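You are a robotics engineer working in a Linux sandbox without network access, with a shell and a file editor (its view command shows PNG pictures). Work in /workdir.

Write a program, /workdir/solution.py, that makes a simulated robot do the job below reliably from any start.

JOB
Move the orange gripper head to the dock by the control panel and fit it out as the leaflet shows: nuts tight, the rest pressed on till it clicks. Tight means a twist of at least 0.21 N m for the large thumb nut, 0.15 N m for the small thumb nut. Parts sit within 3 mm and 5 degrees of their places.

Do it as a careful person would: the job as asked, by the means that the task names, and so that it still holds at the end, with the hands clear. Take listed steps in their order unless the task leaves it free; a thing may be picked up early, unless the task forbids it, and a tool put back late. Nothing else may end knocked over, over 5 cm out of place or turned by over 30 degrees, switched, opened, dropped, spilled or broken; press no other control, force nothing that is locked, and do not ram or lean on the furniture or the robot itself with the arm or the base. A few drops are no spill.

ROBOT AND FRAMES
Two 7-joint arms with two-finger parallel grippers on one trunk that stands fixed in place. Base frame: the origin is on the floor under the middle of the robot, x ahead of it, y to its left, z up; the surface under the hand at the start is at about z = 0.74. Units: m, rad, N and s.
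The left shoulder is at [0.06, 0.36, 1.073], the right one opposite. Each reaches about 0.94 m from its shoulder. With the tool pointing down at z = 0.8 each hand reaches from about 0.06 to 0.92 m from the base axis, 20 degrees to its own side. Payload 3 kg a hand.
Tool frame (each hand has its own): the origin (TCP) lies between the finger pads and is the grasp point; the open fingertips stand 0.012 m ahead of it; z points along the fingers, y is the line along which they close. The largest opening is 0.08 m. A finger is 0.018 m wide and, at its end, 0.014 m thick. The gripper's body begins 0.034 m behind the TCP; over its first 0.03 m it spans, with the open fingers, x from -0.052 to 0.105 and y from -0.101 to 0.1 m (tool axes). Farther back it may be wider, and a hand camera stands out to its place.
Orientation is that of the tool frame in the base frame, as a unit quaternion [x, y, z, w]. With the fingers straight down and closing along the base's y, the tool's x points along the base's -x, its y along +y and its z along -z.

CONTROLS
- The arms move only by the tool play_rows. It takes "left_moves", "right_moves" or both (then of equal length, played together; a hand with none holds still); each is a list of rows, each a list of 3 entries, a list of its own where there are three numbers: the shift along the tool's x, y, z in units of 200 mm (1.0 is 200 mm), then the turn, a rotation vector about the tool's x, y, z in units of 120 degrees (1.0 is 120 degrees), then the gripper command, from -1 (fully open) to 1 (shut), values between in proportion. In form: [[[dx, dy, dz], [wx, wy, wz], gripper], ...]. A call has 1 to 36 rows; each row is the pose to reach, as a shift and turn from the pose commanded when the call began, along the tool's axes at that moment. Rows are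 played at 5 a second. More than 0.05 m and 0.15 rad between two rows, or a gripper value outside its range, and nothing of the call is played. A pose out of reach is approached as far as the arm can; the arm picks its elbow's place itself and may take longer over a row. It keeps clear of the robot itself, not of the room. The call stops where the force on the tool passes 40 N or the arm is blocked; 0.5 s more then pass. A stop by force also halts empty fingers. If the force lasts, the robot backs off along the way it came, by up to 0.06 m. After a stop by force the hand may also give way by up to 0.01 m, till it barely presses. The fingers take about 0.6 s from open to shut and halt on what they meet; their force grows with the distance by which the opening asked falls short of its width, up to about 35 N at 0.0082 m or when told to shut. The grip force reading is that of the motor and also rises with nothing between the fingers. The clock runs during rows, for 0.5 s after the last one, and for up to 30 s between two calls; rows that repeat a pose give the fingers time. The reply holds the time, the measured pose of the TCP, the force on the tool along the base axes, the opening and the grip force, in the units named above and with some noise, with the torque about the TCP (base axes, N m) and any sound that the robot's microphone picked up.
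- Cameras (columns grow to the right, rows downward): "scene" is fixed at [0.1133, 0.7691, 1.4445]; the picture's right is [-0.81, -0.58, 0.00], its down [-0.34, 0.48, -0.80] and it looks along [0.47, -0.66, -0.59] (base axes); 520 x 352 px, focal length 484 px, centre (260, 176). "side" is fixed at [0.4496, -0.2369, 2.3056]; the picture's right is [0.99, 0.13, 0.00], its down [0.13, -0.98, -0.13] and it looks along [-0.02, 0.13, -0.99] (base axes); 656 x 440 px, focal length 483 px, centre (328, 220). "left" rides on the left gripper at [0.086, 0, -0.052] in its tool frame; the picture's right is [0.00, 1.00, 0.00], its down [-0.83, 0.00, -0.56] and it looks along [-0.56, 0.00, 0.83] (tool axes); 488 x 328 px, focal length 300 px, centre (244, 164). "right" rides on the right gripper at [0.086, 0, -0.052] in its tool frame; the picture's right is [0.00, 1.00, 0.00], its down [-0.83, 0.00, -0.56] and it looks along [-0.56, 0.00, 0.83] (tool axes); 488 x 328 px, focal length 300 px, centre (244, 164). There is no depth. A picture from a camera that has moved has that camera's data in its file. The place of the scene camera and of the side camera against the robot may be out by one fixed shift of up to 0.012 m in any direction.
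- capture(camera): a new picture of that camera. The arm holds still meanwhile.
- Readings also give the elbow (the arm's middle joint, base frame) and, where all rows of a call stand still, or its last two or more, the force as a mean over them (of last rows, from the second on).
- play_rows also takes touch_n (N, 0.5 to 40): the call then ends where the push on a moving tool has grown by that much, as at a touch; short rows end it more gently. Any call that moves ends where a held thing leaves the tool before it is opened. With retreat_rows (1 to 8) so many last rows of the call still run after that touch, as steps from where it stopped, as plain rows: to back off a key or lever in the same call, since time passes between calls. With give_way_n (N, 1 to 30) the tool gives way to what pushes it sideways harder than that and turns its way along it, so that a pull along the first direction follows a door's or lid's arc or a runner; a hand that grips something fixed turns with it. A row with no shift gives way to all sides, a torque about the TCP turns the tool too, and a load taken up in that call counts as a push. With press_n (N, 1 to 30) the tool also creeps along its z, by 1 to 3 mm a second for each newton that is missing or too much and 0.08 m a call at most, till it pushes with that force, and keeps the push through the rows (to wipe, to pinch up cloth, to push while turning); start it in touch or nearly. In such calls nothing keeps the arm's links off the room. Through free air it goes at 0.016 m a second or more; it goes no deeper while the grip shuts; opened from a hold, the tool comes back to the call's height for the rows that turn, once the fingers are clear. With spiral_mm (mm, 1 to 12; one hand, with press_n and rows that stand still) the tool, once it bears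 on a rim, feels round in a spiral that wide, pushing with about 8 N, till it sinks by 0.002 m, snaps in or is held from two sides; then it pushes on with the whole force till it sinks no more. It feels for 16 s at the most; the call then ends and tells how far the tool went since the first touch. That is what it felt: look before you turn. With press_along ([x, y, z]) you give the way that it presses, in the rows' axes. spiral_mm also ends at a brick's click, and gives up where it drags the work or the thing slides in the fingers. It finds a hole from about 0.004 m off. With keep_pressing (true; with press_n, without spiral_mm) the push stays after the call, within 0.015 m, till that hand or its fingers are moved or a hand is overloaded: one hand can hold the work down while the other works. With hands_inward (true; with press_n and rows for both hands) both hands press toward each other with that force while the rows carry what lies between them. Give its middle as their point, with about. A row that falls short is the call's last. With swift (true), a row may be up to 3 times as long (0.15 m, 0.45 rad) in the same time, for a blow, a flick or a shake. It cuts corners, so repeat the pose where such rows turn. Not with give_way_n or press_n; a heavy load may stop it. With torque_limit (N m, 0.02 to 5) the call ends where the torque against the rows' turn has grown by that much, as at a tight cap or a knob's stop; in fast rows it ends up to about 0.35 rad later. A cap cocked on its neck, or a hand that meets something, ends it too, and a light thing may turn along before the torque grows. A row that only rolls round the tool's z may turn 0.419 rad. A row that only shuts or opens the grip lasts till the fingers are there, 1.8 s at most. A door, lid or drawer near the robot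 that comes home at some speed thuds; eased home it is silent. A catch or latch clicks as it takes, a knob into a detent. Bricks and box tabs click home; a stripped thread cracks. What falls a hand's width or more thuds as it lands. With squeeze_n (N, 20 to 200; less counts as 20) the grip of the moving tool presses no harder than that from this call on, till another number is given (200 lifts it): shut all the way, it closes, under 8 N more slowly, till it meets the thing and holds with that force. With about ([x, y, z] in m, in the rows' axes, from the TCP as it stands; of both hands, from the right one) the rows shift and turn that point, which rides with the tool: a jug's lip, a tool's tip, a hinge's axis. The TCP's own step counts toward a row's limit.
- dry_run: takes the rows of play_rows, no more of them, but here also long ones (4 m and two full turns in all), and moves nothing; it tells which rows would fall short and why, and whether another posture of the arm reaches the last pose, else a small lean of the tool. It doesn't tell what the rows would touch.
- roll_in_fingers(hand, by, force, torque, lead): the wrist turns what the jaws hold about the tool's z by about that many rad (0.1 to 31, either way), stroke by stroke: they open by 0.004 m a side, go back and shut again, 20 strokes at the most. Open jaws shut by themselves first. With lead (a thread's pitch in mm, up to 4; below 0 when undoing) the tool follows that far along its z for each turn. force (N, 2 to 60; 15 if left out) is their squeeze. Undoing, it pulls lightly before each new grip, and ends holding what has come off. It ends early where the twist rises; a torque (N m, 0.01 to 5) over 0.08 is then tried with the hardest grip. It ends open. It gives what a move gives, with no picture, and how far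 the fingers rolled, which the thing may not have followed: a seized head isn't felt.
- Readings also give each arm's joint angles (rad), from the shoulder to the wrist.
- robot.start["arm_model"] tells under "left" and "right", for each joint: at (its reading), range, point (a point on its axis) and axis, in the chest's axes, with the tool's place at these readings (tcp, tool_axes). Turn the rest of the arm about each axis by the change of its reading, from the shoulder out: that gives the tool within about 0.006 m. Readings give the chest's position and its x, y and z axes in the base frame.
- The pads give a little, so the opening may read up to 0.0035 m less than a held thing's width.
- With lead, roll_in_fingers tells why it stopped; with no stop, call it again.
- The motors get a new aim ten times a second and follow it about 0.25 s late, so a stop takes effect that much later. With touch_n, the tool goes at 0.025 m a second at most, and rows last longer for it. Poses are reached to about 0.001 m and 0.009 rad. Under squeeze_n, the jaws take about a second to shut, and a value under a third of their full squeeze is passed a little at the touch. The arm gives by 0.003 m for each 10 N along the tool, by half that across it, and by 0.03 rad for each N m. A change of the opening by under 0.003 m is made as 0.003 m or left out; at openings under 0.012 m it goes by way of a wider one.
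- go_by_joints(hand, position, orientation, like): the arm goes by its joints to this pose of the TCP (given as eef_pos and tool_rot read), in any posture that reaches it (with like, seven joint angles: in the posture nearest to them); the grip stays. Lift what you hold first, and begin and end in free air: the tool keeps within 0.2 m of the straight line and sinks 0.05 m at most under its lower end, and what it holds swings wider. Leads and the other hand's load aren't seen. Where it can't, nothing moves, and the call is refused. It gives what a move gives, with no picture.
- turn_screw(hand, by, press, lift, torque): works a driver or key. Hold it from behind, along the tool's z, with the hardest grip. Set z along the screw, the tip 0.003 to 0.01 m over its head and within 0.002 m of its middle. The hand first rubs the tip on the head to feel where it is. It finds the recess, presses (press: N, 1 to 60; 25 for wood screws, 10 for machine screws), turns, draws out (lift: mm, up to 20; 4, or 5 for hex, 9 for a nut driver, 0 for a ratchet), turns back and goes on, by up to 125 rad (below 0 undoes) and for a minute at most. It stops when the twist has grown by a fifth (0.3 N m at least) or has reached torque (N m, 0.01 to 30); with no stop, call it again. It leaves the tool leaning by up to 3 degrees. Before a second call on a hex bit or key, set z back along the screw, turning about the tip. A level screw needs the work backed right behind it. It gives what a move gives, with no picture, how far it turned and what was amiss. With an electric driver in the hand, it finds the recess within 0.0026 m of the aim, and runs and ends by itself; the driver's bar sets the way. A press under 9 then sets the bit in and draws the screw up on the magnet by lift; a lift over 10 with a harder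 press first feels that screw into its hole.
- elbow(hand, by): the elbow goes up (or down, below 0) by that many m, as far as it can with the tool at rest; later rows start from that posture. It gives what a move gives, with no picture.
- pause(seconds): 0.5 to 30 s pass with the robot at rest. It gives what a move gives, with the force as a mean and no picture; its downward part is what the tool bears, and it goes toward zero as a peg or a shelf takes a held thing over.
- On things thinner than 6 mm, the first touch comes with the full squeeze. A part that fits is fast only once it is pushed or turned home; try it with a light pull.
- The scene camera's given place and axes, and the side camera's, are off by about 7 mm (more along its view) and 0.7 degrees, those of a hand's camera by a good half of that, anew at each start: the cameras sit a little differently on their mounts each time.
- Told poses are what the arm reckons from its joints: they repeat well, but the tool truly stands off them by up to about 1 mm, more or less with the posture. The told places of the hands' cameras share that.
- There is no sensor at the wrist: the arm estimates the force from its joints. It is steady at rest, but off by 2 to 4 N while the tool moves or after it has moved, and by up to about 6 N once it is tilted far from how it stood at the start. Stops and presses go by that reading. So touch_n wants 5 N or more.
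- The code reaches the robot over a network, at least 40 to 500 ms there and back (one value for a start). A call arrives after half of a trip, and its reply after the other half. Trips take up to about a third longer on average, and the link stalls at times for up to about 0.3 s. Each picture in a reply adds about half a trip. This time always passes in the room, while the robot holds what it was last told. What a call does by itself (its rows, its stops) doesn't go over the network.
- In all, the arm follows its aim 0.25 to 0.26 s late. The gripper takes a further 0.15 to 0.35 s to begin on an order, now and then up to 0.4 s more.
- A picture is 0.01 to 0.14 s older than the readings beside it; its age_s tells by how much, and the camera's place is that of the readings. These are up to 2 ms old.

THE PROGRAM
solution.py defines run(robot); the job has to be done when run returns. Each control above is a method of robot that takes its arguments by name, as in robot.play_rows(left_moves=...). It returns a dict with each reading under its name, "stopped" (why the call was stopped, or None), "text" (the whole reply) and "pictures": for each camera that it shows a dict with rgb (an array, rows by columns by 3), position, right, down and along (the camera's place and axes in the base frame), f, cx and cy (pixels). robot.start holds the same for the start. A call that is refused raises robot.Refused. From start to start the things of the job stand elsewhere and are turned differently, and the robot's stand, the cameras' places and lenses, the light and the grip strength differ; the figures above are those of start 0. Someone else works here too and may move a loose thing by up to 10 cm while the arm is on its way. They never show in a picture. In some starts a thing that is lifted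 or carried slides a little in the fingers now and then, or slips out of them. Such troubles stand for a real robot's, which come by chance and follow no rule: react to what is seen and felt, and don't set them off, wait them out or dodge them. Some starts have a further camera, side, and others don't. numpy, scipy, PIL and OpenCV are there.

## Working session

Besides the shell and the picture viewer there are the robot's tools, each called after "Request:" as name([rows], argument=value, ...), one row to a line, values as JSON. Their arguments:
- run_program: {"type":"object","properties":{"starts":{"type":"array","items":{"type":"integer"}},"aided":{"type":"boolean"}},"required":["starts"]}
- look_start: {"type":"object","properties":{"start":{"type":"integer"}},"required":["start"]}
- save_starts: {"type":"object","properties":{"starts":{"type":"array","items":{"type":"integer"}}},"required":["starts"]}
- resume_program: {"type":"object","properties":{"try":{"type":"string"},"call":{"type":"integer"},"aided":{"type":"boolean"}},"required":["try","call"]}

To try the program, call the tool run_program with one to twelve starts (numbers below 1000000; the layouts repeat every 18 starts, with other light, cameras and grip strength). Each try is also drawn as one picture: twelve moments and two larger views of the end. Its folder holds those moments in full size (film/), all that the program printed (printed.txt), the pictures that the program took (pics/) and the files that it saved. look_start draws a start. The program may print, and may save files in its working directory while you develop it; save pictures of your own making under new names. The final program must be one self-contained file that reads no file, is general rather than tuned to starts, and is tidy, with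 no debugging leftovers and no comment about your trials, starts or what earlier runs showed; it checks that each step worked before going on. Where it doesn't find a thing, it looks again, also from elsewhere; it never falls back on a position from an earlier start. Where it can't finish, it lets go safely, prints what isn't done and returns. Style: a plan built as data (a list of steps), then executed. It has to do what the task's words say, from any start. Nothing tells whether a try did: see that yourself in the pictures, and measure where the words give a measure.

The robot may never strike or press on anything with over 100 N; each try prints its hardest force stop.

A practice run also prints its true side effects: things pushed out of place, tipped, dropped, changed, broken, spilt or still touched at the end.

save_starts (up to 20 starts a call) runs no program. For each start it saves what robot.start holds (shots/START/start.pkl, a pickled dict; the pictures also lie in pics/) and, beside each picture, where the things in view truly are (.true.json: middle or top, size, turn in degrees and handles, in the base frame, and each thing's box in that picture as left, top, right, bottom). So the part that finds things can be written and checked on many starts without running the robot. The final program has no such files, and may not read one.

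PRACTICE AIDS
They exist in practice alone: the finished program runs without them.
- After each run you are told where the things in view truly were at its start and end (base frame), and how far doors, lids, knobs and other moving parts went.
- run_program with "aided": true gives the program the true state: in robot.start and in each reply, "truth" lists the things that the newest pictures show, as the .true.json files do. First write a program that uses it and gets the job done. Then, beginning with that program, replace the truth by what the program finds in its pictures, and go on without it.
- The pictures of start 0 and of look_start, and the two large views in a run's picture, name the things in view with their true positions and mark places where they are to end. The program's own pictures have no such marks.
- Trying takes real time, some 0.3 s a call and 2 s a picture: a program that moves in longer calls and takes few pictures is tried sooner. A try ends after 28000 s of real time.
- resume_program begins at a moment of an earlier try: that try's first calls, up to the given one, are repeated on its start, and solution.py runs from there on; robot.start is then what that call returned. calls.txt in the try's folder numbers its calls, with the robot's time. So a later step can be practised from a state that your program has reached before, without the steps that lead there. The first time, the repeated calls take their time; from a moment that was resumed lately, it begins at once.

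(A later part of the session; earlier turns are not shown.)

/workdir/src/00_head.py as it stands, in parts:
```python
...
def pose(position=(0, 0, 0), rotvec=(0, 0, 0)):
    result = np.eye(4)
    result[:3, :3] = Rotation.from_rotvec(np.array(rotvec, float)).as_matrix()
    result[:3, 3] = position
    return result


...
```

Request:
run_program(starts=[55,56,57,59,60,61,62,63,64,65,67,70], aided=true)

```text
start 55: the program ran to its end; ended at 366 s after 227 calls; force stops 0; side effects: gr tip2 is still touched; picture: runs/016_start55/film.png
truly, at the start (base frame, m): orange gripper head middle [0.483, 0.422, 0.794], turned -20.0 degrees; gripper finger middle [0.633, -0.101, 0.754], turned -163.0 degrees; gripper finger middle [0.673, -0.272, 0.754], turned 154.0 degrees; large thumb nut middle [0.442, -0.075, 0.75], turned -129.0 degrees; large thumb nut middle [0.356, -0.049, 0.75], turned -171.0 degrees; small thumb nut middle [0.46, -0.156, 0.749], turned -73.0 degrees; small thumb nut middle [0.597, -0.221, 0.749], turned -78.0 degrees; yellow part pusher middle [0.438, 0.215, 0.76], turned 32.0 degrees; black finger tip middle [0.424, -0.505, 0.757], turned -40.0 degrees; black finger tip middle [0.653, -0.186, 0.757], turned -12.0 degrees; black finger tip middle [0.621, -0.377, 0.757], turned 136.0 degrees; black finger tip middle [0.555, -0.395, 0.757], turned 28.0 degrees; blue air coupling middle [0.49, -0.196, 0.757], turned -96.0 degrees; blue air coupling middle [0.502, -0.329, 0.757], turned -177.0 degrees; notebook middle [0.85, -0.3, 0.746], turned -82.0 degrees; two-way radio middle [0.9, -0.46, 0.832], turned -105.0 degrees
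truly, at the end (base frame, m): orange gripper head middle [0.53, 0.041, 0.803], turned -90.0 degrees; gripper finger middle [0.529, 0.085, 0.835], turned 90.0 degrees; gripper finger middle [0.355, -0.468, 1.015], turned 157.0 degrees; large thumb nut middle [0.598, 0.04, 0.785], turned -15.0 degrees; large thumb nut middle [0.462, 0.04, 0.785], turned -75.0 degrees; small thumb nut middle [0.449, -0.173, 0.751], turned -34.0 degrees; small thumb nut middle [0.608, -0.235, 0.751], turned -131.0 degrees; yellow part pusher middle [0.53, 0.041, 0.835], turned 15.0 degrees; black finger tip middle [0.424, -0.505, 0.757], turned -40.0 degrees; black finger tip middle [0.653, -0.186, 0.757], turned -12.0 degrees; black finger tip middle [0.36, -0.502, 1.04], turned 91.0 degrees; black finger tip middle [0.555, -0.395, 0.757], turned 28.0 degrees; blue air coupling middle [0.49, -0.196, 0.757], turned -96.0 degrees; blue air coupling middle [0.502, -0.329, 0.757], turned -177.0 degrees
144 t=226 trouble the hand was stopped on its way
159 t=246 trouble the small thumb nut was not where it was expected
167 t=260 trouble the small thumb nut was not where it was expected
167 t=260 trouble GAVE UP the small thumb nut was not where it was expected
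196 t=330 trouble the black finger tip did not click
201 t=337 trouble something is in the way on the bench
206 t=342 trouble something is in the way on the bench
206 t=342 trouble GAVE UP something is in the way on the bench
211 t=347 trouble something is in the way on the bench
216 t=352 trouble something is in the way on the bench
221 t=357 trouble something is in the way on the bench
221 t=357 trouble GAVE UP something is in the way on the bench
227 t=366 end

start 56: the program ran to its end; ended at 880 s after 497 calls; force stops 0; side effects: none; picture: runs/016_start56/film.png
truly, at the start (base frame, m): orange gripper head middle [0.515, 0.368, 0.793], turned 29.0 degrees; gripper finger middle [0.757, -0.306, 0.754], turned -2.0 degrees; gripper finger middle [0.61, -0.345, 0.754], turned 143.0 degrees; large thumb nut middle [0.436, -0.068, 0.75], turned -62.0 degrees; large thumb nut middle [0.59, -0.228, 0.75], turned -109.0 degrees; small thumb nut middle [0.737, 0.014, 0.749], turned 36.0 degrees; small thumb nut middle [0.583, -0.031, 0.749], turned -42.0 degrees; yellow part pusher middle [0.463, 0.187, 0.76], turned 72.0 degrees; black finger tip middle [0.764, -0.07, 0.757], turned -33.0 degrees; black finger tip middle [0.628, -0.075, 0.757], turned 129.0 degrees; black finger tip middle [0.806, -0.177, 0.757], turned 21.0 degrees; black finger tip middle [0.665, -0.083, 0.757], turned -177.0 degrees; blue air coupling middle [0.521, -0.304, 0.757], turned 105.0 degrees; blue air coupling middle [0.621, -0.132, 0.757], turned 72.0 degrees; notebook middle [0.95, -0.2, 0.746], turned -82.0 degrees; two-way radio middle [1.0, -0.36, 0.832], turned -105.0 degrees
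truly, at the end (base frame, m): orange gripper head middle [0.63, 0.14, 0.803], turned -90.0 degrees; gripper finger middle [0.629, 0.184, 0.835], turned 92.0 degrees; gripper finger middle [0.629, 0.096, 0.835], turned -90.0 degrees; large thumb nut middle [0.562, 0.14, 0.785], turned 29.0 degrees; large thumb nut middle [0.698, 0.14, 0.785], turned -5.0 degrees; small thumb nut middle [0.63, 0.082, 0.85], turned -51.0 degrees; small thumb nut middle [0.629, 0.198, 0.85], turned 51.0 degrees; yellow part pusher middle [0.63, 0.14, 0.835], turned 57.0 degrees; black finger tip middle [0.6, 0.166, 0.852], turned 76.0 degrees; black finger tip middle [0.6, 0.113, 0.852], turned 81.0 degrees; black finger tip middle [0.659, 0.169, 0.853], turned 5.0 degrees; black finger tip middle [0.659, 0.113, 0.852], turned 171.0 degrees; blue air coupling middle [0.63, 0.047, 0.807], turned 151.0 degrees; blue air coupling middle [0.629, 0.233, 0.807], turned -106.0 degrees
321 t=586 trouble the black finger tip did not click
388 t=722 trouble the blue air coupling is not seen on its seat
442 t=797 trouble no blue air coupling was found
496 t=877 trouble no blue air coupling was found
496 t=877 trouble GAVE UP no blue air coupling was found
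497 t=880 end

start 57: the program ran to its end; ended at 769 s after 433 calls; force stops 0; side effects: none; picture: runs/016_start57/film.png
truly, at the start (base frame, m): orange gripper head middle [0.466, 0.522, 0.794], turned 63.0 degrees; gripper finger middle [0.594, -0.067, 0.754], turned -9.0 degrees; gripper finger middle [0.422, -0.07, 0.754], turned -73.0 degrees; large thumb nut middle [0.331, 0.004, 0.75], turned -1.0 degrees; large thumb nut middle [0.397, -0.163, 0.75], turned 119.0 degrees; small thumb nut middle [0.457, -0.005, 0.749], turned -100.0 degrees; small thumb nut middle [0.531, -0.137, 0.749], turned -160.0 degrees; yellow part pusher middle [0.412, 0.256, 0.76], turned 28.0 degrees; black finger tip middle [0.375, -0.265, 0.757], turned -125.0 degrees; black finger tip middle [0.327, -0.24, 0.757], turned 21.0 degrees; black finger tip middle [0.487, -0.328, 0.757], turned 104.0 degrees; black finger tip middle [0.537, -0.253, 0.757], turned -64.0 degrees; blue air coupling middle [0.621, -0.211, 0.757], turned 61.0 degrees; blue air coupling middle [0.628, 0.063, 0.757], turned 141.0 degrees; notebook middle [0.8, -0.2, 0.746], turned -82.0 degrees; leaflet middle [0.801, 0.457, 0.873], turned -91.0 degrees
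truly, at the end (base frame, m): orange gripper head middle [0.479, 0.14, 0.803], turned -90.0 degrees; gripper finger middle [0.48, 0.184, 0.835], turned 89.0 degrees; gripper finger middle [0.479, 0.096, 0.835], turned -88.0 degrees; large thumb nut middle [0.548, 0.14, 0.785], turned 75.0 degrees; large thumb nut middle [0.412, 0.14, 0.786], turned -135.0 degrees; small thumb nut middle [0.479, 0.082, 0.85], turned -100.0 degrees; small thumb nut middle [0.48, 0.198, 0.85], turned -131.0 degrees; yellow part pusher middle [0.479, 0.14, 0.835], turned -47.0 degrees; black finger tip middle [0.509, 0.114, 0.852], turned -18.0 degrees; black finger tip middle [0.45, 0.167, 0.852], turned 100.0 degrees; black finger tip middle [0.509, 0.166, 0.852], turned 101.0 degrees; black finger tip middle [0.449, 0.112, 0.852], turned -31.0 degrees; blue air coupling middle [0.48, 0.233, 0.807], turned 136.0 degrees; blue air coupling middle [0.47, -0.03, 0.757], turned 80.0 degrees
120 t=184 trouble the gripper finger was not where it was expected
234 t=395 trouble the black finger tip did not click
276 t=487 trouble the black finger tip did not click
354 t=645 trouble the blue air coupling does not sit in the fingers as it should
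409 t=731 trouble the blue air coupling does not sit in the fingers as it should
425 t=754 trouble the blue air coupling does not sit in the fingers as it should
425 t=754 trouble GAVE UP the blue air coupling does not sit in the fingers as it should
433 t=768 end

start 59: the program ran to its end; ended at 804 s after 358 calls; force stops 0; side effects: none; picture: runs/016_start59/film.png
truly, at the start (base frame, m): orange gripper head middle [0.638, 0.281, 0.791], turned -110.0 degrees; gripper finger middle [0.648, -0.101, 0.754], turned -58.0 degrees; gripper finger middle [0.605, -0.244, 0.754], turned -100.0 degrees; large thumb nut middle [0.546, -0.051, 0.75], turned 89.0 degrees; large thumb nut middle [0.436, -0.142, 0.75], turned 159.0 degrees; small thumb nut middle [0.442, -0.01, 0.749], turned 12.0 degrees; small thumb nut middle [0.503, -0.098, 0.749], turned -32.0 degrees; yellow part pusher middle [0.413, 0.435, 0.76], turned 71.0 degrees; black finger tip middle [0.452, -0.212, 0.757], turned 171.0 degrees; black finger tip middle [0.543, -0.312, 0.757], turned 148.0 degrees; black finger tip middle [0.438, 0.048, 0.757], turned 72.0 degrees; black finger tip middle [0.448, -0.423, 0.757], turned 176.0 degrees; blue air coupling middle [0.654, -0.316, 0.757], turned -27.0 degrees; blue air coupling middle [0.524, -0.238, 0.757], turned -74.0 degrees; leaflet middle [0.893, 0.448, 0.873], turned -82.0 degrees; notebook middle [0.9, -0.25, 0.746], turned -82.0 degrees
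truly, at the end (base frame, m): orange gripper head middle [0.58, 0.09, 0.803], turned -90.0 degrees; gripper finger middle [0.581, 0.134, 0.835], turned 89.0 degrees; gripper finger middle [0.58, 0.047, 0.835], turned -92.0 degrees; large thumb nut middle [0.554, -0.05, 0.75], turned 87.0 degrees; large thumb nut middle [0.512, 0.09, 0.778], turned 82.0 degrees; small thumb nut middle [0.581, 0.148, 0.85], turned 40.0 degrees; small thumb nut middle [0.58, 0.032, 0.85], turned -16.0 degrees; yellow part pusher middle [0.58, 0.09, 0.835], turned 11.0 degrees; black finger tip middle [0.611, 0.117, 0.852], turned 142.0 degrees; black finger tip middle [0.551, 0.065, 0.852], turned -167.0 degrees; black finger tip middle [0.611, 0.063, 0.852], turned 29.0 degrees; black finger tip middle [0.551, 0.117, 0.852], turned -79.0 degrees; blue air coupling middle [0.581, 0.183, 0.807], turned 15.0 degrees; blue air coupling middle [0.58, -0.003, 0.807], turned -44.0 degrees
74 t=140 trouble the hand was stopped on its way
105 t=202 trouble the large thumb nut is not seen on its seat
117 t=227 trouble the hand was stopped on its way
117 t=227 trouble GAVE UP the hand was stopped on its way
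333 t=751 trouble the blue air coupling did not click
358 t=804 end

start 60: the program ran to its end; ended at 1427 s after 970 calls; force stops 0; side effects: none; picture: runs/016_start60/film.png
truly, at the start (base frame, m): orange gripper head middle [0.617, 0.302, 0.792], turned 96.0 degrees; gripper finger middle [0.544, -0.078, 0.754], turned 8.0 degrees; gripper finger middle [0.474, -0.393, 0.754], turned 133.0 degrees; large thumb nut middle [0.381, 0.089, 0.75], turned 71.0 degrees; large thumb nut middle [0.376, -0.069, 0.75], turned 21.0 degrees; small thumb nut middle [0.367, 0.023, 0.749], turned -93.0 degrees; small thumb nut middle [0.352, -0.124, 0.749], turned 104.0 degrees; yellow part pusher middle [0.475, 0.323, 0.76], turned 64.0 degrees; black finger tip middle [0.532, -0.288, 0.757], turned -54.0 degrees; black finger tip middle [0.501, -0.156, 0.757], turned -17.0 degrees; black finger tip middle [0.387, -0.312, 0.757], turned 58.0 degrees; black finger tip middle [0.603, -0.181, 0.757], turned 105.0 degrees; blue air coupling middle [0.406, -0.226, 0.757], turned 90.0 degrees; blue air coupling middle [0.598, -0.433, 0.757], turned -32.0 degrees; leaflet middle [0.842, 0.448, 0.873], turned -96.0 degrees
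truly, at the end (base frame, m): orange gripper head middle [0.53, 0.09, 0.803], turned 89.0 degrees; gripper finger middle [0.531, 0.134, 0.835], turned 91.0 degrees; gripper finger middle [0.53, 0.046, 0.835], turned -88.0 degrees; large thumb nut middle [0.598, 0.09, 0.785], turned -45.0 degrees; large thumb nut middle [0.462, 0.09, 0.785], turned 166.0 degrees; small thumb nut middle [0.53, 0.033, 0.85], turned -95.0 degrees; small thumb nut middle [0.531, 0.148, 0.85], turned 133.0 degrees; yellow part pusher middle [0.53, 0.09, 0.835], turned 19.0 degrees; black finger tip middle [0.501, 0.117, 0.852], turned 1.0 degrees; black finger tip middle [0.561, 0.118, 0.852], turned 92.0 degrees; blue air coupling middle [0.531, 0.183, 0.807], turned 105.0 degrees; blue air coupling middle [0.51, -0.129, 0.757], turned 5.0 degrees
112 t=162 trouble the large thumb nut was not where it was expected
279 t=478 trouble the black finger tip did not click
304 t=524 trouble the black finger tip did not click
556 t=903 trouble the blue air coupling cannot be brought to its seat
764 t=1165 trouble the blue air coupling cannot be brought to its seat
969 t=1424 trouble the blue air coupling cannot be brought to its seat
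969 t=1424 trouble GAVE UP the blue air coupling cannot be brought to its seat
970 t=1427 end

start 61: the program ran to its end; ended at 891 s after 442 calls; force stops 0; side effects: none; picture: runs/016_start61/film.png
truly, at the start (base frame, m): orange gripper head middle [0.566, 0.352, 0.792], turned -136.0 degrees; gripper finger middle [0.791, -0.146, 0.754], turned 177.0 degrees; gripper finger middle [0.74, -0.243, 0.754], turned 4.0 degrees; large thumb nut middle [0.573, -0.066, 0.75], turned 135.0 degrees; large thumb nut middle [0.475, -0.11, 0.75], turned -97.0 degrees; small thumb nut middle [0.776, 0.005, 0.749], turned 47.0 degrees; small thumb nut middle [0.71, -0.047, 0.749], turned 109.0 degrees; yellow part pusher middle [0.643, 0.037, 0.76], turned 176.0 degrees; black finger tip middle [0.621, -0.077, 0.757], turned -53.0 degrees; black finger tip middle [0.729, -0.172, 0.757], turned 39.0 degrees; black finger tip middle [0.543, 0.078, 0.757], turned 20.0 degrees; black finger tip middle [0.828, 0.04, 0.757], turned 114.0 degrees; blue air coupling middle [0.856, -0.211, 0.757], turned 122.0 degrees; blue air coupling middle [0.727, -0.12, 0.757], turned -97.0 degrees
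truly, at the end (base frame, m): orange gripper head middle [0.68, 0.14, 0.803], turned -89.0 degrees; gripper finger middle [0.679, 0.184, 0.835], turned 90.0 degrees; gripper finger middle [0.68, 0.096, 0.835], turned -89.0 degrees; large thumb nut middle [0.612, 0.14, 0.785], turned -165.0 degrees; large thumb nut middle [0.748, 0.14, 0.785], turned -13.0 degrees; small thumb nut middle [0.679, 0.198, 0.85], turned -178.0 degrees; small thumb nut middle [0.68, 0.082, 0.85], turned 155.0 degrees; yellow part pusher middle [0.68, 0.14, 0.835], turned 175.0 degrees; black finger tip middle [0.71, 0.114, 0.852], turned -9.0 degrees; black finger tip middle [0.65, 0.113, 0.853], turned 57.0 degrees; black finger tip middle [0.709, 0.167, 0.853], turned 15.0 degrees; black finger tip middle [0.649, 0.167, 0.852], turned -154.0 degrees; blue air coupling middle [0.53, 0.13, 0.757], turned -134.0 degrees; blue air coupling middle [0.681, 0.047, 0.807], turned -67.0 degrees
95 t=169 trouble the large thumb nut was not where it was expected
395 t=799 trouble the blue air coupling does not sit in the fingers as it should
414 t=835 trouble the blue air coupling does not sit in the fingers as it should
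434 t=872 trouble the blue air coupling does not sit in the fingers as it should
434 t=872 trouble GAVE UP the blue air coupling does not sit in the fingers as it should
442 t=891 end

start 62: the program ran to its end; ended at 754 s after 408 calls; force stops 0; side effects: none; picture: runs/016_start62/film.png
truly, at the start (base frame, m): orange gripper head middle [0.587, 0.362, 0.795], turned 61.0 degrees; gripper finger middle [0.722, -0.352, 0.754], turned -124.0 degrees; gripper finger middle [0.753, -0.135, 0.754], turned -157.0 degrees; large thumb nut middle [0.489, -0.008, 0.75], turned -15.0 degrees; large thumb nut middle [0.489, -0.1, 0.75], turned 17.0 degrees; small thumb nut middle [0.559, -0.106, 0.749], turned -92.0 degrees; small thumb nut middle [0.483, -0.173, 0.749], turned 81.0 degrees; yellow part pusher middle [0.503, 0.188, 0.76], turned -52.0 degrees; black finger tip middle [0.736, -0.273, 0.757], turned -54.0 degrees; black finger tip middle [0.574, -0.2, 0.757], turned 164.0 degrees; black finger tip middle [0.681, -0.091, 0.757], turned 51.0 degrees; black finger tip middle [0.505, -0.229, 0.757], turned -27.0 degrees; blue air coupling middle [0.441, -0.217, 0.757], turned 93.0 degrees; blue air coupling middle [0.642, -0.135, 0.757], turned -118.0 degrees; leaflet middle [0.898, 0.335, 0.873], turned -101.0 degrees
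truly, at the end (base frame, m): orange gripper head middle [0.63, 0.04, 0.803], turned 90.0 degrees; gripper finger middle [0.63, -0.004, 0.835], turned -91.0 degrees; gripper finger middle [0.63, 0.083, 0.835], turned 90.0 degrees; large thumb nut middle [0.698, 0.04, 0.785], turned 179.0 degrees; large thumb nut middle [0.562, 0.04, 0.785], turned 106.0 degrees; small thumb nut middle [0.63, -0.018, 0.85], turned -91.0 degrees; small thumb nut middle [0.63, 0.098, 0.85], turned 94.0 degrees; yellow part pusher middle [0.63, 0.04, 0.835], turned -81.0 degrees; black finger tip middle [0.601, 0.013, 0.853], turned -15.0 degrees; black finger tip middle [0.6, 0.067, 0.852], turned -122.0 degrees; black finger tip middle [0.66, 0.012, 0.852], turned 81.0 degrees; black finger tip middle [0.66, 0.066, 0.852], turned -13.0 degrees; blue air coupling middle [0.63, 0.132, 0.807], turned 108.0 degrees; blue air coupling middle [0.631, -0.053, 0.807], turned -76.0 degrees
157 t=236 trouble the hand was stopped on its way
295 t=490 trouble the black finger tip did not click
321 t=557 trouble the black finger tip did not click
408 t=754 end

start 63: the program ran to its end; ended at 439 s after 313 calls; force stops 0; side effects: none; picture: runs/016_start63/film.png
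truly, at the start (base frame, m): orange gripper head middle [0.437, 0.403, 0.791], turned 143.0 degrees; gripper finger middle [0.577, -0.179, 0.754], turned 177.0 degrees; gripper finger middle [0.431, -0.294, 0.754], turned 103.0 degrees; large thumb nut middle [0.316, -0.041, 0.75], turned 123.0 degrees; large thumb nut middle [0.329, -0.205, 0.75], turned -53.0 degrees; small thumb nut middle [0.374, -0.101, 0.749], turned -83.0 degrees; small thumb nut middle [0.457, -0.217, 0.749], turned 102.0 degrees; yellow part pusher middle [0.399, -0.187, 0.76], turned 136.0 degrees; black finger tip middle [0.615, -0.487, 0.757], turned -155.0 degrees; black finger tip middle [0.592, -0.437, 0.757], turned 154.0 degrees; black finger tip middle [0.276, -0.291, 0.757], turned 171.0 degrees; black finger tip middle [0.43, -0.401, 0.757], turned 46.0 degrees; blue air coupling middle [0.558, -0.3, 0.757], turned 161.0 degrees; blue air coupling middle [0.469, -0.163, 0.757], turned -58.0 degrees; leaflet middle [0.793, 0.363, 0.873], turned -90.0 degrees
truly, at the end (base frame, m): orange gripper head middle [0.48, -0.009, 0.803], turned 90.0 degrees; gripper finger middle [0.48, -0.053, 0.835], turned -93.0 degrees; gripper finger middle [0.48, 0.035, 0.835], turned 90.0 degrees; large thumb nut middle [0.412, -0.01, 0.785], turned 46.0 degrees; large thumb nut middle [0.548, -0.01, 0.785], turned -103.0 degrees; small thumb nut middle [0.48, -0.067, 0.85], turned -24.0 degrees; small thumb nut middle [0.48, 0.049, 0.85], turned 73.0 degrees; yellow part pusher middle [0.48, -0.009, 0.835], turned 150.0 degrees; black finger tip middle [0.615, -0.487, 0.757], turned -155.0 degrees; black finger tip middle [0.592, -0.437, 0.757], turned 154.0 degrees; black finger tip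 middle [0.39, -0.172, 0.757], turned -175.0 degrees; black finger tip middle [0.43, -0.401, 0.757], turned 46.0 degrees; blue air coupling middle [0.558, -0.3, 0.757], turned 161.0 degrees; blue air coupling middle [0.47, -0.191, 0.757], turned -59.0 degrees; notebook middle [0.8, -0.35, 0.746], turned -82.0 degrees
207 t=319 trouble the hand cannot get there
230 t=346 trouble the hand cannot get there
253 t=372 trouble the hand cannot get there
253 t=372 trouble GAVE UP the hand cannot get there
268 t=386 trouble the blue air coupling was not where it was expected
285 t=407 trouble the hand cannot get there
305 t=429 trouble the hand cannot get there
305 t=429 trouble GAVE UP the hand cannot get there
313 t=439 end

start 64: the program ran to its end; ended at 672 s after 361 calls; force stops 1, the hardest at 42 N; side effects: gr air0 is still touched; picture: runs/016_start64/film.png
truly, at the start (base frame, m): orange gripper head middle [0.482, 0.273, 0.795], turned 41.0 degrees; gripper finger middle [0.377, -0.187, 0.754], turned -158.0 degrees; gripper finger middle [0.497, -0.439, 0.754], turned 69.0 degrees; large thumb nut middle [0.459, -0.226, 0.75], turned 122.0 degrees; large thumb nut middle [0.36, -0.277, 0.75], turned -174.0 degrees; small thumb nut middle [0.516, -0.231, 0.749], turned -27.0 degrees; small thumb nut middle [0.51, -0.296, 0.749], turned 84.0 degrees; yellow part pusher middle [0.477, 0.105, 0.76], turned 33.0 degrees; black finger tip middle [0.665, -0.052, 0.757], turned -94.0 degrees; black finger tip middle [0.647, -0.332, 0.757], turned 164.0 degrees; black finger tip middle [0.382, -0.326, 0.757], turned 118.0 degrees; black finger tip middle [0.638, -0.39, 0.757], turned 92.0 degrees; blue air coupling middle [0.399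, -0.386, 0.757], turned 37.0 degrees; blue air coupling middle [0.587, -0.369, 0.757], turned -79.0 degrees; leaflet middle [0.77, 0.347, 0.873], turned -86.0 degrees
truly, at the end (base frame, m): orange gripper head middle [0.531, -0.01, 0.803], turned 90.0 degrees; gripper finger middle [0.53, -0.054, 0.835], turned -93.0 degrees; gripper finger middle [0.531, 0.033, 0.835], turned 90.0 degrees; large thumb nut middle [0.598, -0.01, 0.785], turned -88.0 degrees; large thumb nut middle [0.462, -0.01, 0.785], turned 104.0 degrees; small thumb nut middle [0.531, 0.048, 0.85], turned 6.0 degrees; small thumb nut middle [0.53, -0.068, 0.85], turned 114.0 degrees; yellow part pusher middle [0.531, -0.01, 0.835], turned -13.0 degrees; black finger tip middle [0.561, -0.038, 0.852], turned 69.0 degrees; black finger tip middle [0.501, -0.036, 0.852], turned -167.0 degrees; black finger tip middle [0.501, 0.016, 0.853], turned -165.0 degrees; black finger tip middle [0.56, 0.017, 0.852], turned -179.0 degrees; blue air coupling middle [0.361, -0.501, 1.046], turned -15.0 degrees; blue air coupling middle [0.531, 0.083, 0.807], turned -44.0 degrees
289 t=533 trouble the black finger tip did not click
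342 t=636 trouble the blue air coupling is not seen on its seat
354 t=660 trouble the hand met something
357 t=664 trouble the blue air coupling does not sit in the fingers as it should
357 t=664 trouble GAVE UP the blue air coupling does not sit in the fingers as it should
361 t=672 end

start 65: the program ran to its end; ended at 491 s after 295 calls; force stops 0; side effects: none; picture: runs/016_start65/film.png
truly, at the start (base frame, m): orange gripper head middle [0.615, 0.481, 0.793], turned -13.0 degrees; gripper finger middle [0.602, -0.057, 0.754], turned -55.0 degrees; gripper finger middle [0.433, 0.033, 0.754], turned 9.0 degrees; large thumb nut middle [0.495, -0.032, 0.75], turned -5.0 degrees; large thumb nut middle [0.481, -0.098, 0.75], turned -163.0 degrees; small thumb nut middle [0.53, -0.08, 0.749], turned -90.0 degrees; small thumb nut middle [0.495, -0.198, 0.749], turned -133.0 degrees; yellow part pusher middle [0.47, 0.18, 0.76], turned -32.0 degrees; black finger tip middle [0.351, 0.084, 0.757], turned -109.0 degrees; black finger tip middle [0.714, -0.244, 0.757], turned 138.0 degrees; black finger tip middle [0.384, -0.04, 0.757], turned -90.0 degrees; black finger tip middle [0.595, -0.339, 0.757], turned 118.0 degrees; blue air coupling middle [0.605, -0.157, 0.757], turned 158.0 degrees; blue air coupling middle [0.554, -0.255, 0.757], turned -84.0 degrees
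truly, at the end (base frame, m): orange gripper head middle [0.58, 0.091, 0.803], turned -90.0 degrees; gripper finger middle [0.58, 0.047, 0.835], turned -89.0 degrees; gripper finger middle [0.463, 0.041, 0.764], turned -7.0 degrees; large thumb nut middle [0.512, 0.09, 0.785], turned -75.0 degrees; large thumb nut middle [0.501, -0.111, 0.755], turned -120.0 degrees; small thumb nut middle [0.53, -0.08, 0.749], turned -90.0 degrees; small thumb nut middle [0.495, -0.198, 0.749], turned -133.0 degrees; yellow part pusher middle [0.58, 0.091, 0.835], turned -97.0 degrees; black finger tip middle [0.609, 0.064, 0.852], turned -76.0 degrees; black finger tip middle [0.714, -0.244, 0.757], turned 138.0 degrees; black finger tip middle [0.55, 0.064, 0.852], turned -106.0 degrees; black finger tip middle [0.595, -0.339, 0.757], turned 118.0 degrees; blue air coupling middle [0.579, 0.184, 0.807], turned 161.0 degrees; blue air coupling middle [0.58, -0.002, 0.807], turned -53.0 degrees
74 t=102 trouble the hand was stopped on its way
109 t=159 trouble the large thumb nut was not where it was expected
118 t=175 trouble the large thumb nut was not where it was expected
118 t=175 trouble GAVE UP the large thumb nut was not where it was expected
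130 t=193 trouble the hand was stopped on its way
165 t=243 trouble the gripper finger was not where it was expected
173 t=254 trouble the gripper finger was not where it was expected
173 t=254 trouble GAVE UP the gripper finger was not where it was expected
182 t=272 trouble the small thumb nut was not where it was expected
192 t=295 trouble the small thumb nut was not where it was expected
202 t=317 trouble the small thumb nut was not where it was expected
202 t=317 trouble GAVE UP the small thumb nut was not where it was expected
295 t=491 end

start 67: the program ran to its end; ended at 825 s after 414 calls; force stops 0; side effects: none; picture: runs/016_start67/film.png
truly, at the start (base frame, m): orange gripper head middle [0.649, 0.198, 0.794], turned -94.0 degrees; gripper finger middle [0.685, -0.481, 0.754], turned 8.0 degrees; gripper finger middle [0.647, -0.368, 0.754], turned 161.0 degrees; large thumb nut middle [0.418, -0.255, 0.75], turned 139.0 degrees; large thumb nut middle [0.45, -0.341, 0.75], turned -64.0 degrees; small thumb nut middle [0.554, -0.135, 0.749], turned -37.0 degrees; small thumb nut middle [0.46, -0.201, 0.749], turned -97.0 degrees; yellow part pusher middle [0.415, -0.034, 0.76], turned 169.0 degrees; black finger tip middle [0.635, -0.184, 0.757], turned -112.0 degrees; black finger tip middle [0.537, -0.503, 0.757], turned -69.0 degrees; black finger tip middle [0.585, -0.248, 0.757], turned -101.0 degrees; black finger tip middle [0.415, -0.429, 0.757], turned -51.0 degrees; blue air coupling middle [0.611, -0.137, 0.757], turned 170.0 degrees; blue air coupling middle [0.524, -0.389, 0.757], turned 141.0 degrees
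truly, at the end (base frame, m): orange gripper head middle [0.579, -0.01, 0.803], turned 90.0 degrees; gripper finger middle [0.579, 0.034, 0.835], turned 90.0 degrees; gripper finger middle [0.58, -0.054, 0.835], turned -89.0 degrees; large thumb nut middle [0.512, -0.01, 0.785], turned 76.0 degrees; large thumb nut middle [0.648, -0.01, 0.786], turned 72.0 degrees; small thumb nut middle [0.579, -0.068, 0.85], turned -9.0 degrees; small thumb nut middle [0.579, 0.048, 0.85], turned -64.0 degrees; yellow part pusher middle [0.579, -0.01, 0.835], turned 170.0 degrees; black finger tip middle [0.41, 0.011, 0.757], turned -82.0 degrees; black finger tip middle [0.609, 0.017, 0.852], turned -56.0 degrees; black finger tip middle [0.61, -0.036, 0.852], turned -25.0 degrees; black finger tip middle [0.55, -0.037, 0.852], turned -33.0 degrees; blue air coupling middle [0.611, -0.137, 0.757], turned 170.0 degrees; blue air coupling middle [0.51, 0.15, 0.757], turned -173.0 degrees
174 t=304 trouble there is no room to grip the small thumb nut
261 t=484 trouble the black finger tip did not click
330 t=661 trouble the black finger tip did not click
351 t=722 trouble the black finger tip did not click
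351 t=722 trouble GAVE UP the black finger tip did not click
371 t=758 trouble the blue air coupling does not sit in the fingers as it should
390 t=786 trouble the blue air coupling does not sit in the fingers as it should
406 t=810 trouble the blue air coupling does not sit in the fingers as it should
406 t=810 trouble GAVE UP the blue air coupling does not sit in the fingers as it should
414 t=825 end

start 70: the program ran to its end; ended at 716 s after 415 calls; force stops 1, the hardest at 42 N; side effects: gr air0 is still touched; picture: runs/016_start70/film.png
truly, at the start (base frame, m): orange gripper head middle [0.757, 0.476, 0.794], turned -85.0 degrees; gripper finger middle [0.716, -0.011, 0.754], turned -140.0 degrees; gripper finger middle [0.721, -0.197, 0.754], turned 86.0 degrees; large thumb nut middle [0.54, -0.075, 0.75], turned -118.0 degrees; large thumb nut middle [0.61, -0.188, 0.75], turned -9.0 degrees; small thumb nut middle [0.52, 0.065, 0.749], turned -68.0 degrees; small thumb nut middle [0.663, -0.118, 0.749], turned -10.0 degrees; yellow part pusher middle [0.798, 0.101, 0.76], turned 57.0 degrees; black finger tip middle [0.59, -0.263, 0.757], turned 154.0 degrees; black finger tip middle [0.532, -0.198, 0.757], turned -176.0 degrees; black finger tip middle [0.536, -0.291, 0.757], turned -167.0 degrees; black finger tip middle [0.623, -0.071, 0.757], turned 146.0 degrees; blue air coupling middle [0.591, -0.016, 0.757], turned 30.0 degrees; blue air coupling middle [0.517, -0.158, 0.757], turned 140.0 degrees
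truly, at the end (base frame, m): orange gripper head middle [0.681, 0.14, 0.803], turned -91.0 degrees; gripper finger middle [0.68, 0.096, 0.835], turned -91.0 degrees; gripper finger middle [0.681, 0.184, 0.835], turned 90.0 degrees; large thumb nut middle [0.612, 0.14, 0.785], turned -28.0 degrees; large thumb nut middle [0.748, 0.14, 0.786], turned 98.0 degrees; small thumb nut middle [0.68, 0.082, 0.85], turned -56.0 degrees; small thumb nut middle [0.681, 0.198, 0.85], turned 18.0 degrees; yellow part pusher middle [0.681, 0.14, 0.835], turned 146.0 degrees; black finger tip middle [0.711, 0.167, 0.853], turned 121.0 degrees; black finger tip middle [0.71, 0.113, 0.852], turned -130.0 degrees; black finger tip middle [0.651, 0.167, 0.852], turned -62.0 degrees; black finger tip middle [0.651, 0.114, 0.852], turned -140.0 degrees; blue air coupling middle [0.357, 0.499, 1.047], turned 121.0 degrees; blue air coupling middle [0.682, 0.233, 0.807], turned -44.0 degrees
384 t=657 trouble the blue air coupling is not seen on its seat
394 t=677 trouble the blue air coupling does not sit in the fingers as it should
411 t=706 trouble the hand met something
411 t=706 trouble GAVE UP the hand met something
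415 t=716 end
```

```bash
cd /workdir; cat > dev/ctx.sh <<'EOF'
#!/bin/bash
# ctx.sh RUN START FROM TO
awk -v a=$3 -v b=$4 '$1>=a && $1<=b' /workdir/runs/$(printf %03d $1)_start$2/notes.txt | sed 's/stopped in row/row/; s/the commanded pose.*|/|/; s/the force on the tool changed by as much as was asked/touch/' | cut -c1-${W:-230}
EOF
chmod +x dev/ctx.sh; for x in "55 133 160" "59 64 118" "62 146 172" "65 64 135"; do echo == $x; dev/ctx.sh 16 $x; done
```

```text
== 55 133 160
135 t=214 hover: kind=small thumb nut was=[596.7 -221.2 740.0 y0.0 t0.0] seen=(([596.6 -221.5 740.0 y0.0 t0.0] 0.941))
138 t=219 close: kind=small thumb nut was=[596.6 -221.5 740.0 y0.0 t0.0] seen=[597.9 -220.4 740.0 y-0.0 t0.0] share=0.927
143 t=224 gripped: kind=small thumb nut held=[0.6 0.0 18.1 y59.7 t0.0] opening=0.020
    144 play_rows: row 7 (right hand): the held thing left the tool; | 
144 t=226 trouble: what=the hand was stopped on its way
151 t=234 move: kind=small thumb nut arm=right cost=0.271 at=[608.9 -235.1 740.0 y0.0 t0.0] to=[530.0 -18.1 835.6 y89.8 t0.0]
153 t=238 hover: kind=small thumb nut was=[608.9 -235.1 740.0 y0.0 t0.0] seen=()
153 t=238 tracked: seen=[608.1 -233.7 740.0 y-0.0 t0.0] share=0.372
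159 t=246 trouble: what=the small thumb nut was not where it was expected
159 t=246 move: kind=small thumb nut arm=right cost=0.271 at=[607.7 -235.1 740.0 y-0.0 t0.0] to=[530.0 -18.1 835.6 y89.8 t0.0]
== 59 64 118
65 t=123 hover: kind=large thumb nut was=[438.3 -142.3 740.0 y-0.0 t0.0] seen=(([435.7 -141.8 740.0 y-0.0 t0.0] 0.933))
68 t=131 close: kind=large thumb nut was=[435.7 -141.8 740.0 y-0.0 t0.0] seen=[435.7 -142.8 740.0 y-0.0 t0.0] share=1.000
73 t=138 gripped: kind=large thumb nut held=[0.2 0.0 18.4 y-105.0 t0.1] opening=0.029
    74 play_rows: row 5 (left hand): the held thing left the tool; | 
74 t=140 trouble: what=the hand was stopped on its way
82 t=157 move: kind=large thumb nut arm=left cost=0.472 at=[395.2 -123.6 740.0 y0.0 t0.0] to=[512.0 90.8 768.4 y90.0 t0.0]
85 t=166 hover: kind=large thumb nut was=[395.2 -123.6 740.0 y0.0 t0.0] seen=(([397.4 -122.2 740.0 y0.0 t0.0] 0.710))
88 t=173 close: kind=large thumb nut was=[397.4 -122.2 740.0 y0.0 t0.0] seen=[398.0 -120.7 740.0 y0.0 t0.0] share=0.475
90 t=177 gripped: kind=large thumb nut held=[0.0 0.0 19.4 y-105.0 t0.4] opening=0.029
92 t=182 in hand: kind=large thumb nut change=[0.0014, 0.0001, -0.0009] share=0.745 held=[0.0 0.0 19.4 y-105.0 t0.4] seen=[513.5 91.0 787.8 y105.2 t0.6]
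92 t=182 base: kind=orange gripper head was=[580.0 90.9 760.4 y90.0 t0.0] seen=[579.5 90.3 760.4 y90.1 t0.0] share=0.580
96 t=189 lowered: kind=large thumb nut tool=[510.1 90.0 788.7 y0.1 t0.4] at=[509.8 90.3 788.2 y0.5 t0.5] seat=[511.5 90.2 768.4 y90.1 t0.0]
99 t=192 seated: kind=large thumb nut was=[511.5 90.2 775.9 y90.1 t0.0] seen=[512.5 90.1 775.9 y90.1 t0.0] share=0.333
105 t=202 trouble: what=the large thumb nut is not seen on its seat
105 t=202 move: kind=large thumb nut arm=right cost=0.549 at=[547.2 -51.7 740.0 y0.0 t0.0] to=[512.0 90.8 768.4 y90.0 t0.0]
108 t=211 hover: kind=large thumb nut was=[547.2 -51.7 740.0 y0.0 t0.0] seen=(([544.7 -50.9 740.0 y-0.0 t0.0] 0.956))
111 t=218 close: kind=large thumb nut was=[544.7 -50.9 740.0 y-0.0 t0.0] seen=[545.4 -50.0 740.0 y-0.0 t0.0] share=0.989
116 t=225 gripped: kind=large thumb nut held=[-0.1 0.0 19.5 y89.7 t0.4] opening=0.030
    117 play_rows: row 5 (right hand): the held thing left the tool; | 
117 t=227 trouble: what=the hand was stopped on its way
117 t=227 trouble: what=GAVE UP the hand was stopped on its way
== 62 146 172
148 t=223 hover: kind=gripper finger was=[470.0 -90.2 740.0 y-0.0 t0.0] seen=()
148 t=223 tracked: seen=[471.1 -90.4 740.0 y0.0 t0.0] share=0.925
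151 t=228 close: kind=gripper finger was=[471.1 -90.4 740.0 y0.0 t0.0] seen=[469.3 -89.7 740.0 y-0.4 t0.0] share=0.951
156 t=233 gripped: kind=gripper finger held=[-5.8 0.0 14.6 y179.5 t0.4] opening=0.022
    157 play_rows: row 12 (left hand): the held thing left the tool; | thud
157 t=236 trouble: what=the hand was stopped on its way
165 t=251 move: kind=gripper finger arm=right cost=1.093 at=[499.5 -61.7 740.0 y14.0 t0.0] to=[630.5 84.7 820.5 y90.1 t0.0]
167 t=254 hover: kind=gripper finger was=[499.5 -61.7 740.0 y14.0 t0.0] seen=(([498.7 -61.7 740.0 y14.6 t0.0] 0.790))
170 t=260 close: kind=gripper finger was=[498.7 -61.7 740.0 y14.6 t0.0] seen=[498.6 -61.3 740.0 y15.0 t0.0] share=0.841
== 65 64 135
66 t=90 seated: kind=orange gripper head was=[580.7 90.7 760.4 y90.0 t0.0] seen=[581.0 90.7 760.6 y90.2 t0.3] share=0.900
66 t=90 move: kind=large thumb nut arm=left cost=0.479 at=[481.9 -99.3 740.0 y0.0 t0.0] to=[513.0 90.5 768.4 y90.2 t0.0]
68 t=92 hover: kind=large thumb nut was=[481.9 -99.3 740.0 y0.0 t0.0] seen=(([481.2 -98.4 740.0 y0.0 t0.0] 0.956))
71 t=98 close: kind=large thumb nut was=[481.2 -98.4 740.0 y0.0 t0.0] seen=[480.1 -100.4 740.0 y0.0 t0.0] share=0.914
73 t=100 gripped: kind=large thumb nut held=[0.0 0.0 19.7 y-120.3 t0.3] opening=0.029
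    74 play_rows: row 5 (left hand): the held thing left the tool; | 
74 t=102 trouble: what=the hand was stopped on its way
82 t=116 move: kind=large thumb nut arm=right cost=0.678 at=[495.8 -31.2 740.0 y0.0 t0.0] to=[513.0 90.5 768.4 y90.2 t0.0]
84 t=121 hover: kind=large thumb nut was=[495.8 -31.2 740.0 y0.0 t0.0] seen=(([495.1 -31.3 740.0 y0.0 t0.0] 0.938))
87 t=126 close: kind=large thumb nut was=[495.1 -31.3 740.0 y0.0 t0.0] seen=[495.0 -29.7 740.0 y-0.0 t0.0] share=0.923
92 t=130 gripped: kind=large thumb nut held=[-0.7 0.0 19.1 y74.8 t0.2] opening=0.029
94 t=134 in hand: kind=large thumb nut change=[0.0005, 0.0006, -0.0008] share=0.860 held=[-0.7 0.0 19.1 y74.8 t0.2] seen=[513.4 91.9 789.6 y-74.3 t0.3]
94 t=134 base: kind=orange gripper head was=[581.0 90.7 760.4 y90.2 t0.0] seen=[580.1 90.0 760.4 y90.2 t0.0] share=0.580
    96 play_rows: row 3 (right hand): touch; | 
96 t=137 lowered: kind=large thumb nut tool=[510.9 89.3 788.3 y-0.0 t0.4] at=[510.9 89.2 801.0 y-0.3 t0.5] seat=[512.1 89.8 768.4 y90.2 t0.0]
    97 play_rows: row 2 (right hand): it sank and bears again, or is held from two sides; | 
97 t=140 pressed: z=0.776 at=[514.5 90.6 775.0 y-75.1 t0.2] heard=
100 t=142 seated: kind=large thumb nut was=[512.1 89.8 775.9 y90.2 t0.0] seen=[512.4 90.5 775.9 y90.2 t0.0] share=1.000
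100 t=142 move: kind=large thumb nut arm=left cost=1.518 at=[455.5 201.6 740.0 y-0.0 t0.0] to=[649.0 90.9 768.4 y90.2 t0.0]
103 t=149 hover: kind=large thumb nut was=[455.5 201.6 740.0 y-0.0 t0.0] seen=()
103 t=149 tracked: seen=[455.5 201.6 740.0 y-0.0 t0.0] share=0.000
109 t=159 trouble: what=the large thumb nut was not where it was expected
109 t=159 move: kind=large thumb nut arm=left cost=0.585 at=[504.8 -113.8 740.0 y0.0 t0.0] to=[649.0 90.9 768.4 y90.2 t0.0]
111 t=162 hover: kind=large thumb nut was=[504.8 -113.8 740.0 y0.0 t0.0] seen=()
111 t=162 tracked: seen=[504.6 -115.5 740.0 y-0.1 t0.0] share=0.339
118 t=175 trouble: what=the large thumb nut was not where it was expected
118 t=175 trouble: what=GAVE UP the large thumb nut was not where it was expected
118 t=175 move: kind=gripper finger arm=left cost=0.603 at=[431.8 33.7 740.0 y8.8 t0.0] to=[581.2 46.7 821.4 y-89.8 t0.0]
121 t=182 hover: kind=gripper finger was=[431.8 33.7 740.0 y8.8 t0.0] seen=(([432.2 33.2 740.0 y8.7 t0.0] 0.811))
124 t=187 close: kind=gripper finger was=[432.2 33.2 740.0 y8.7 t0.0] seen=[433.0 33.5 740.0 y8.7 t0.0] share=0.676
129 t=192 gripped: kind=gripper finger held=[5.2 0.0 14.3 y0.1 t0.0] opening=0.022
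    130 play_rows: row 7 (left hand): the held thing left the tool; | 
130 t=193 trouble: what=the hand was stopped on its way
```

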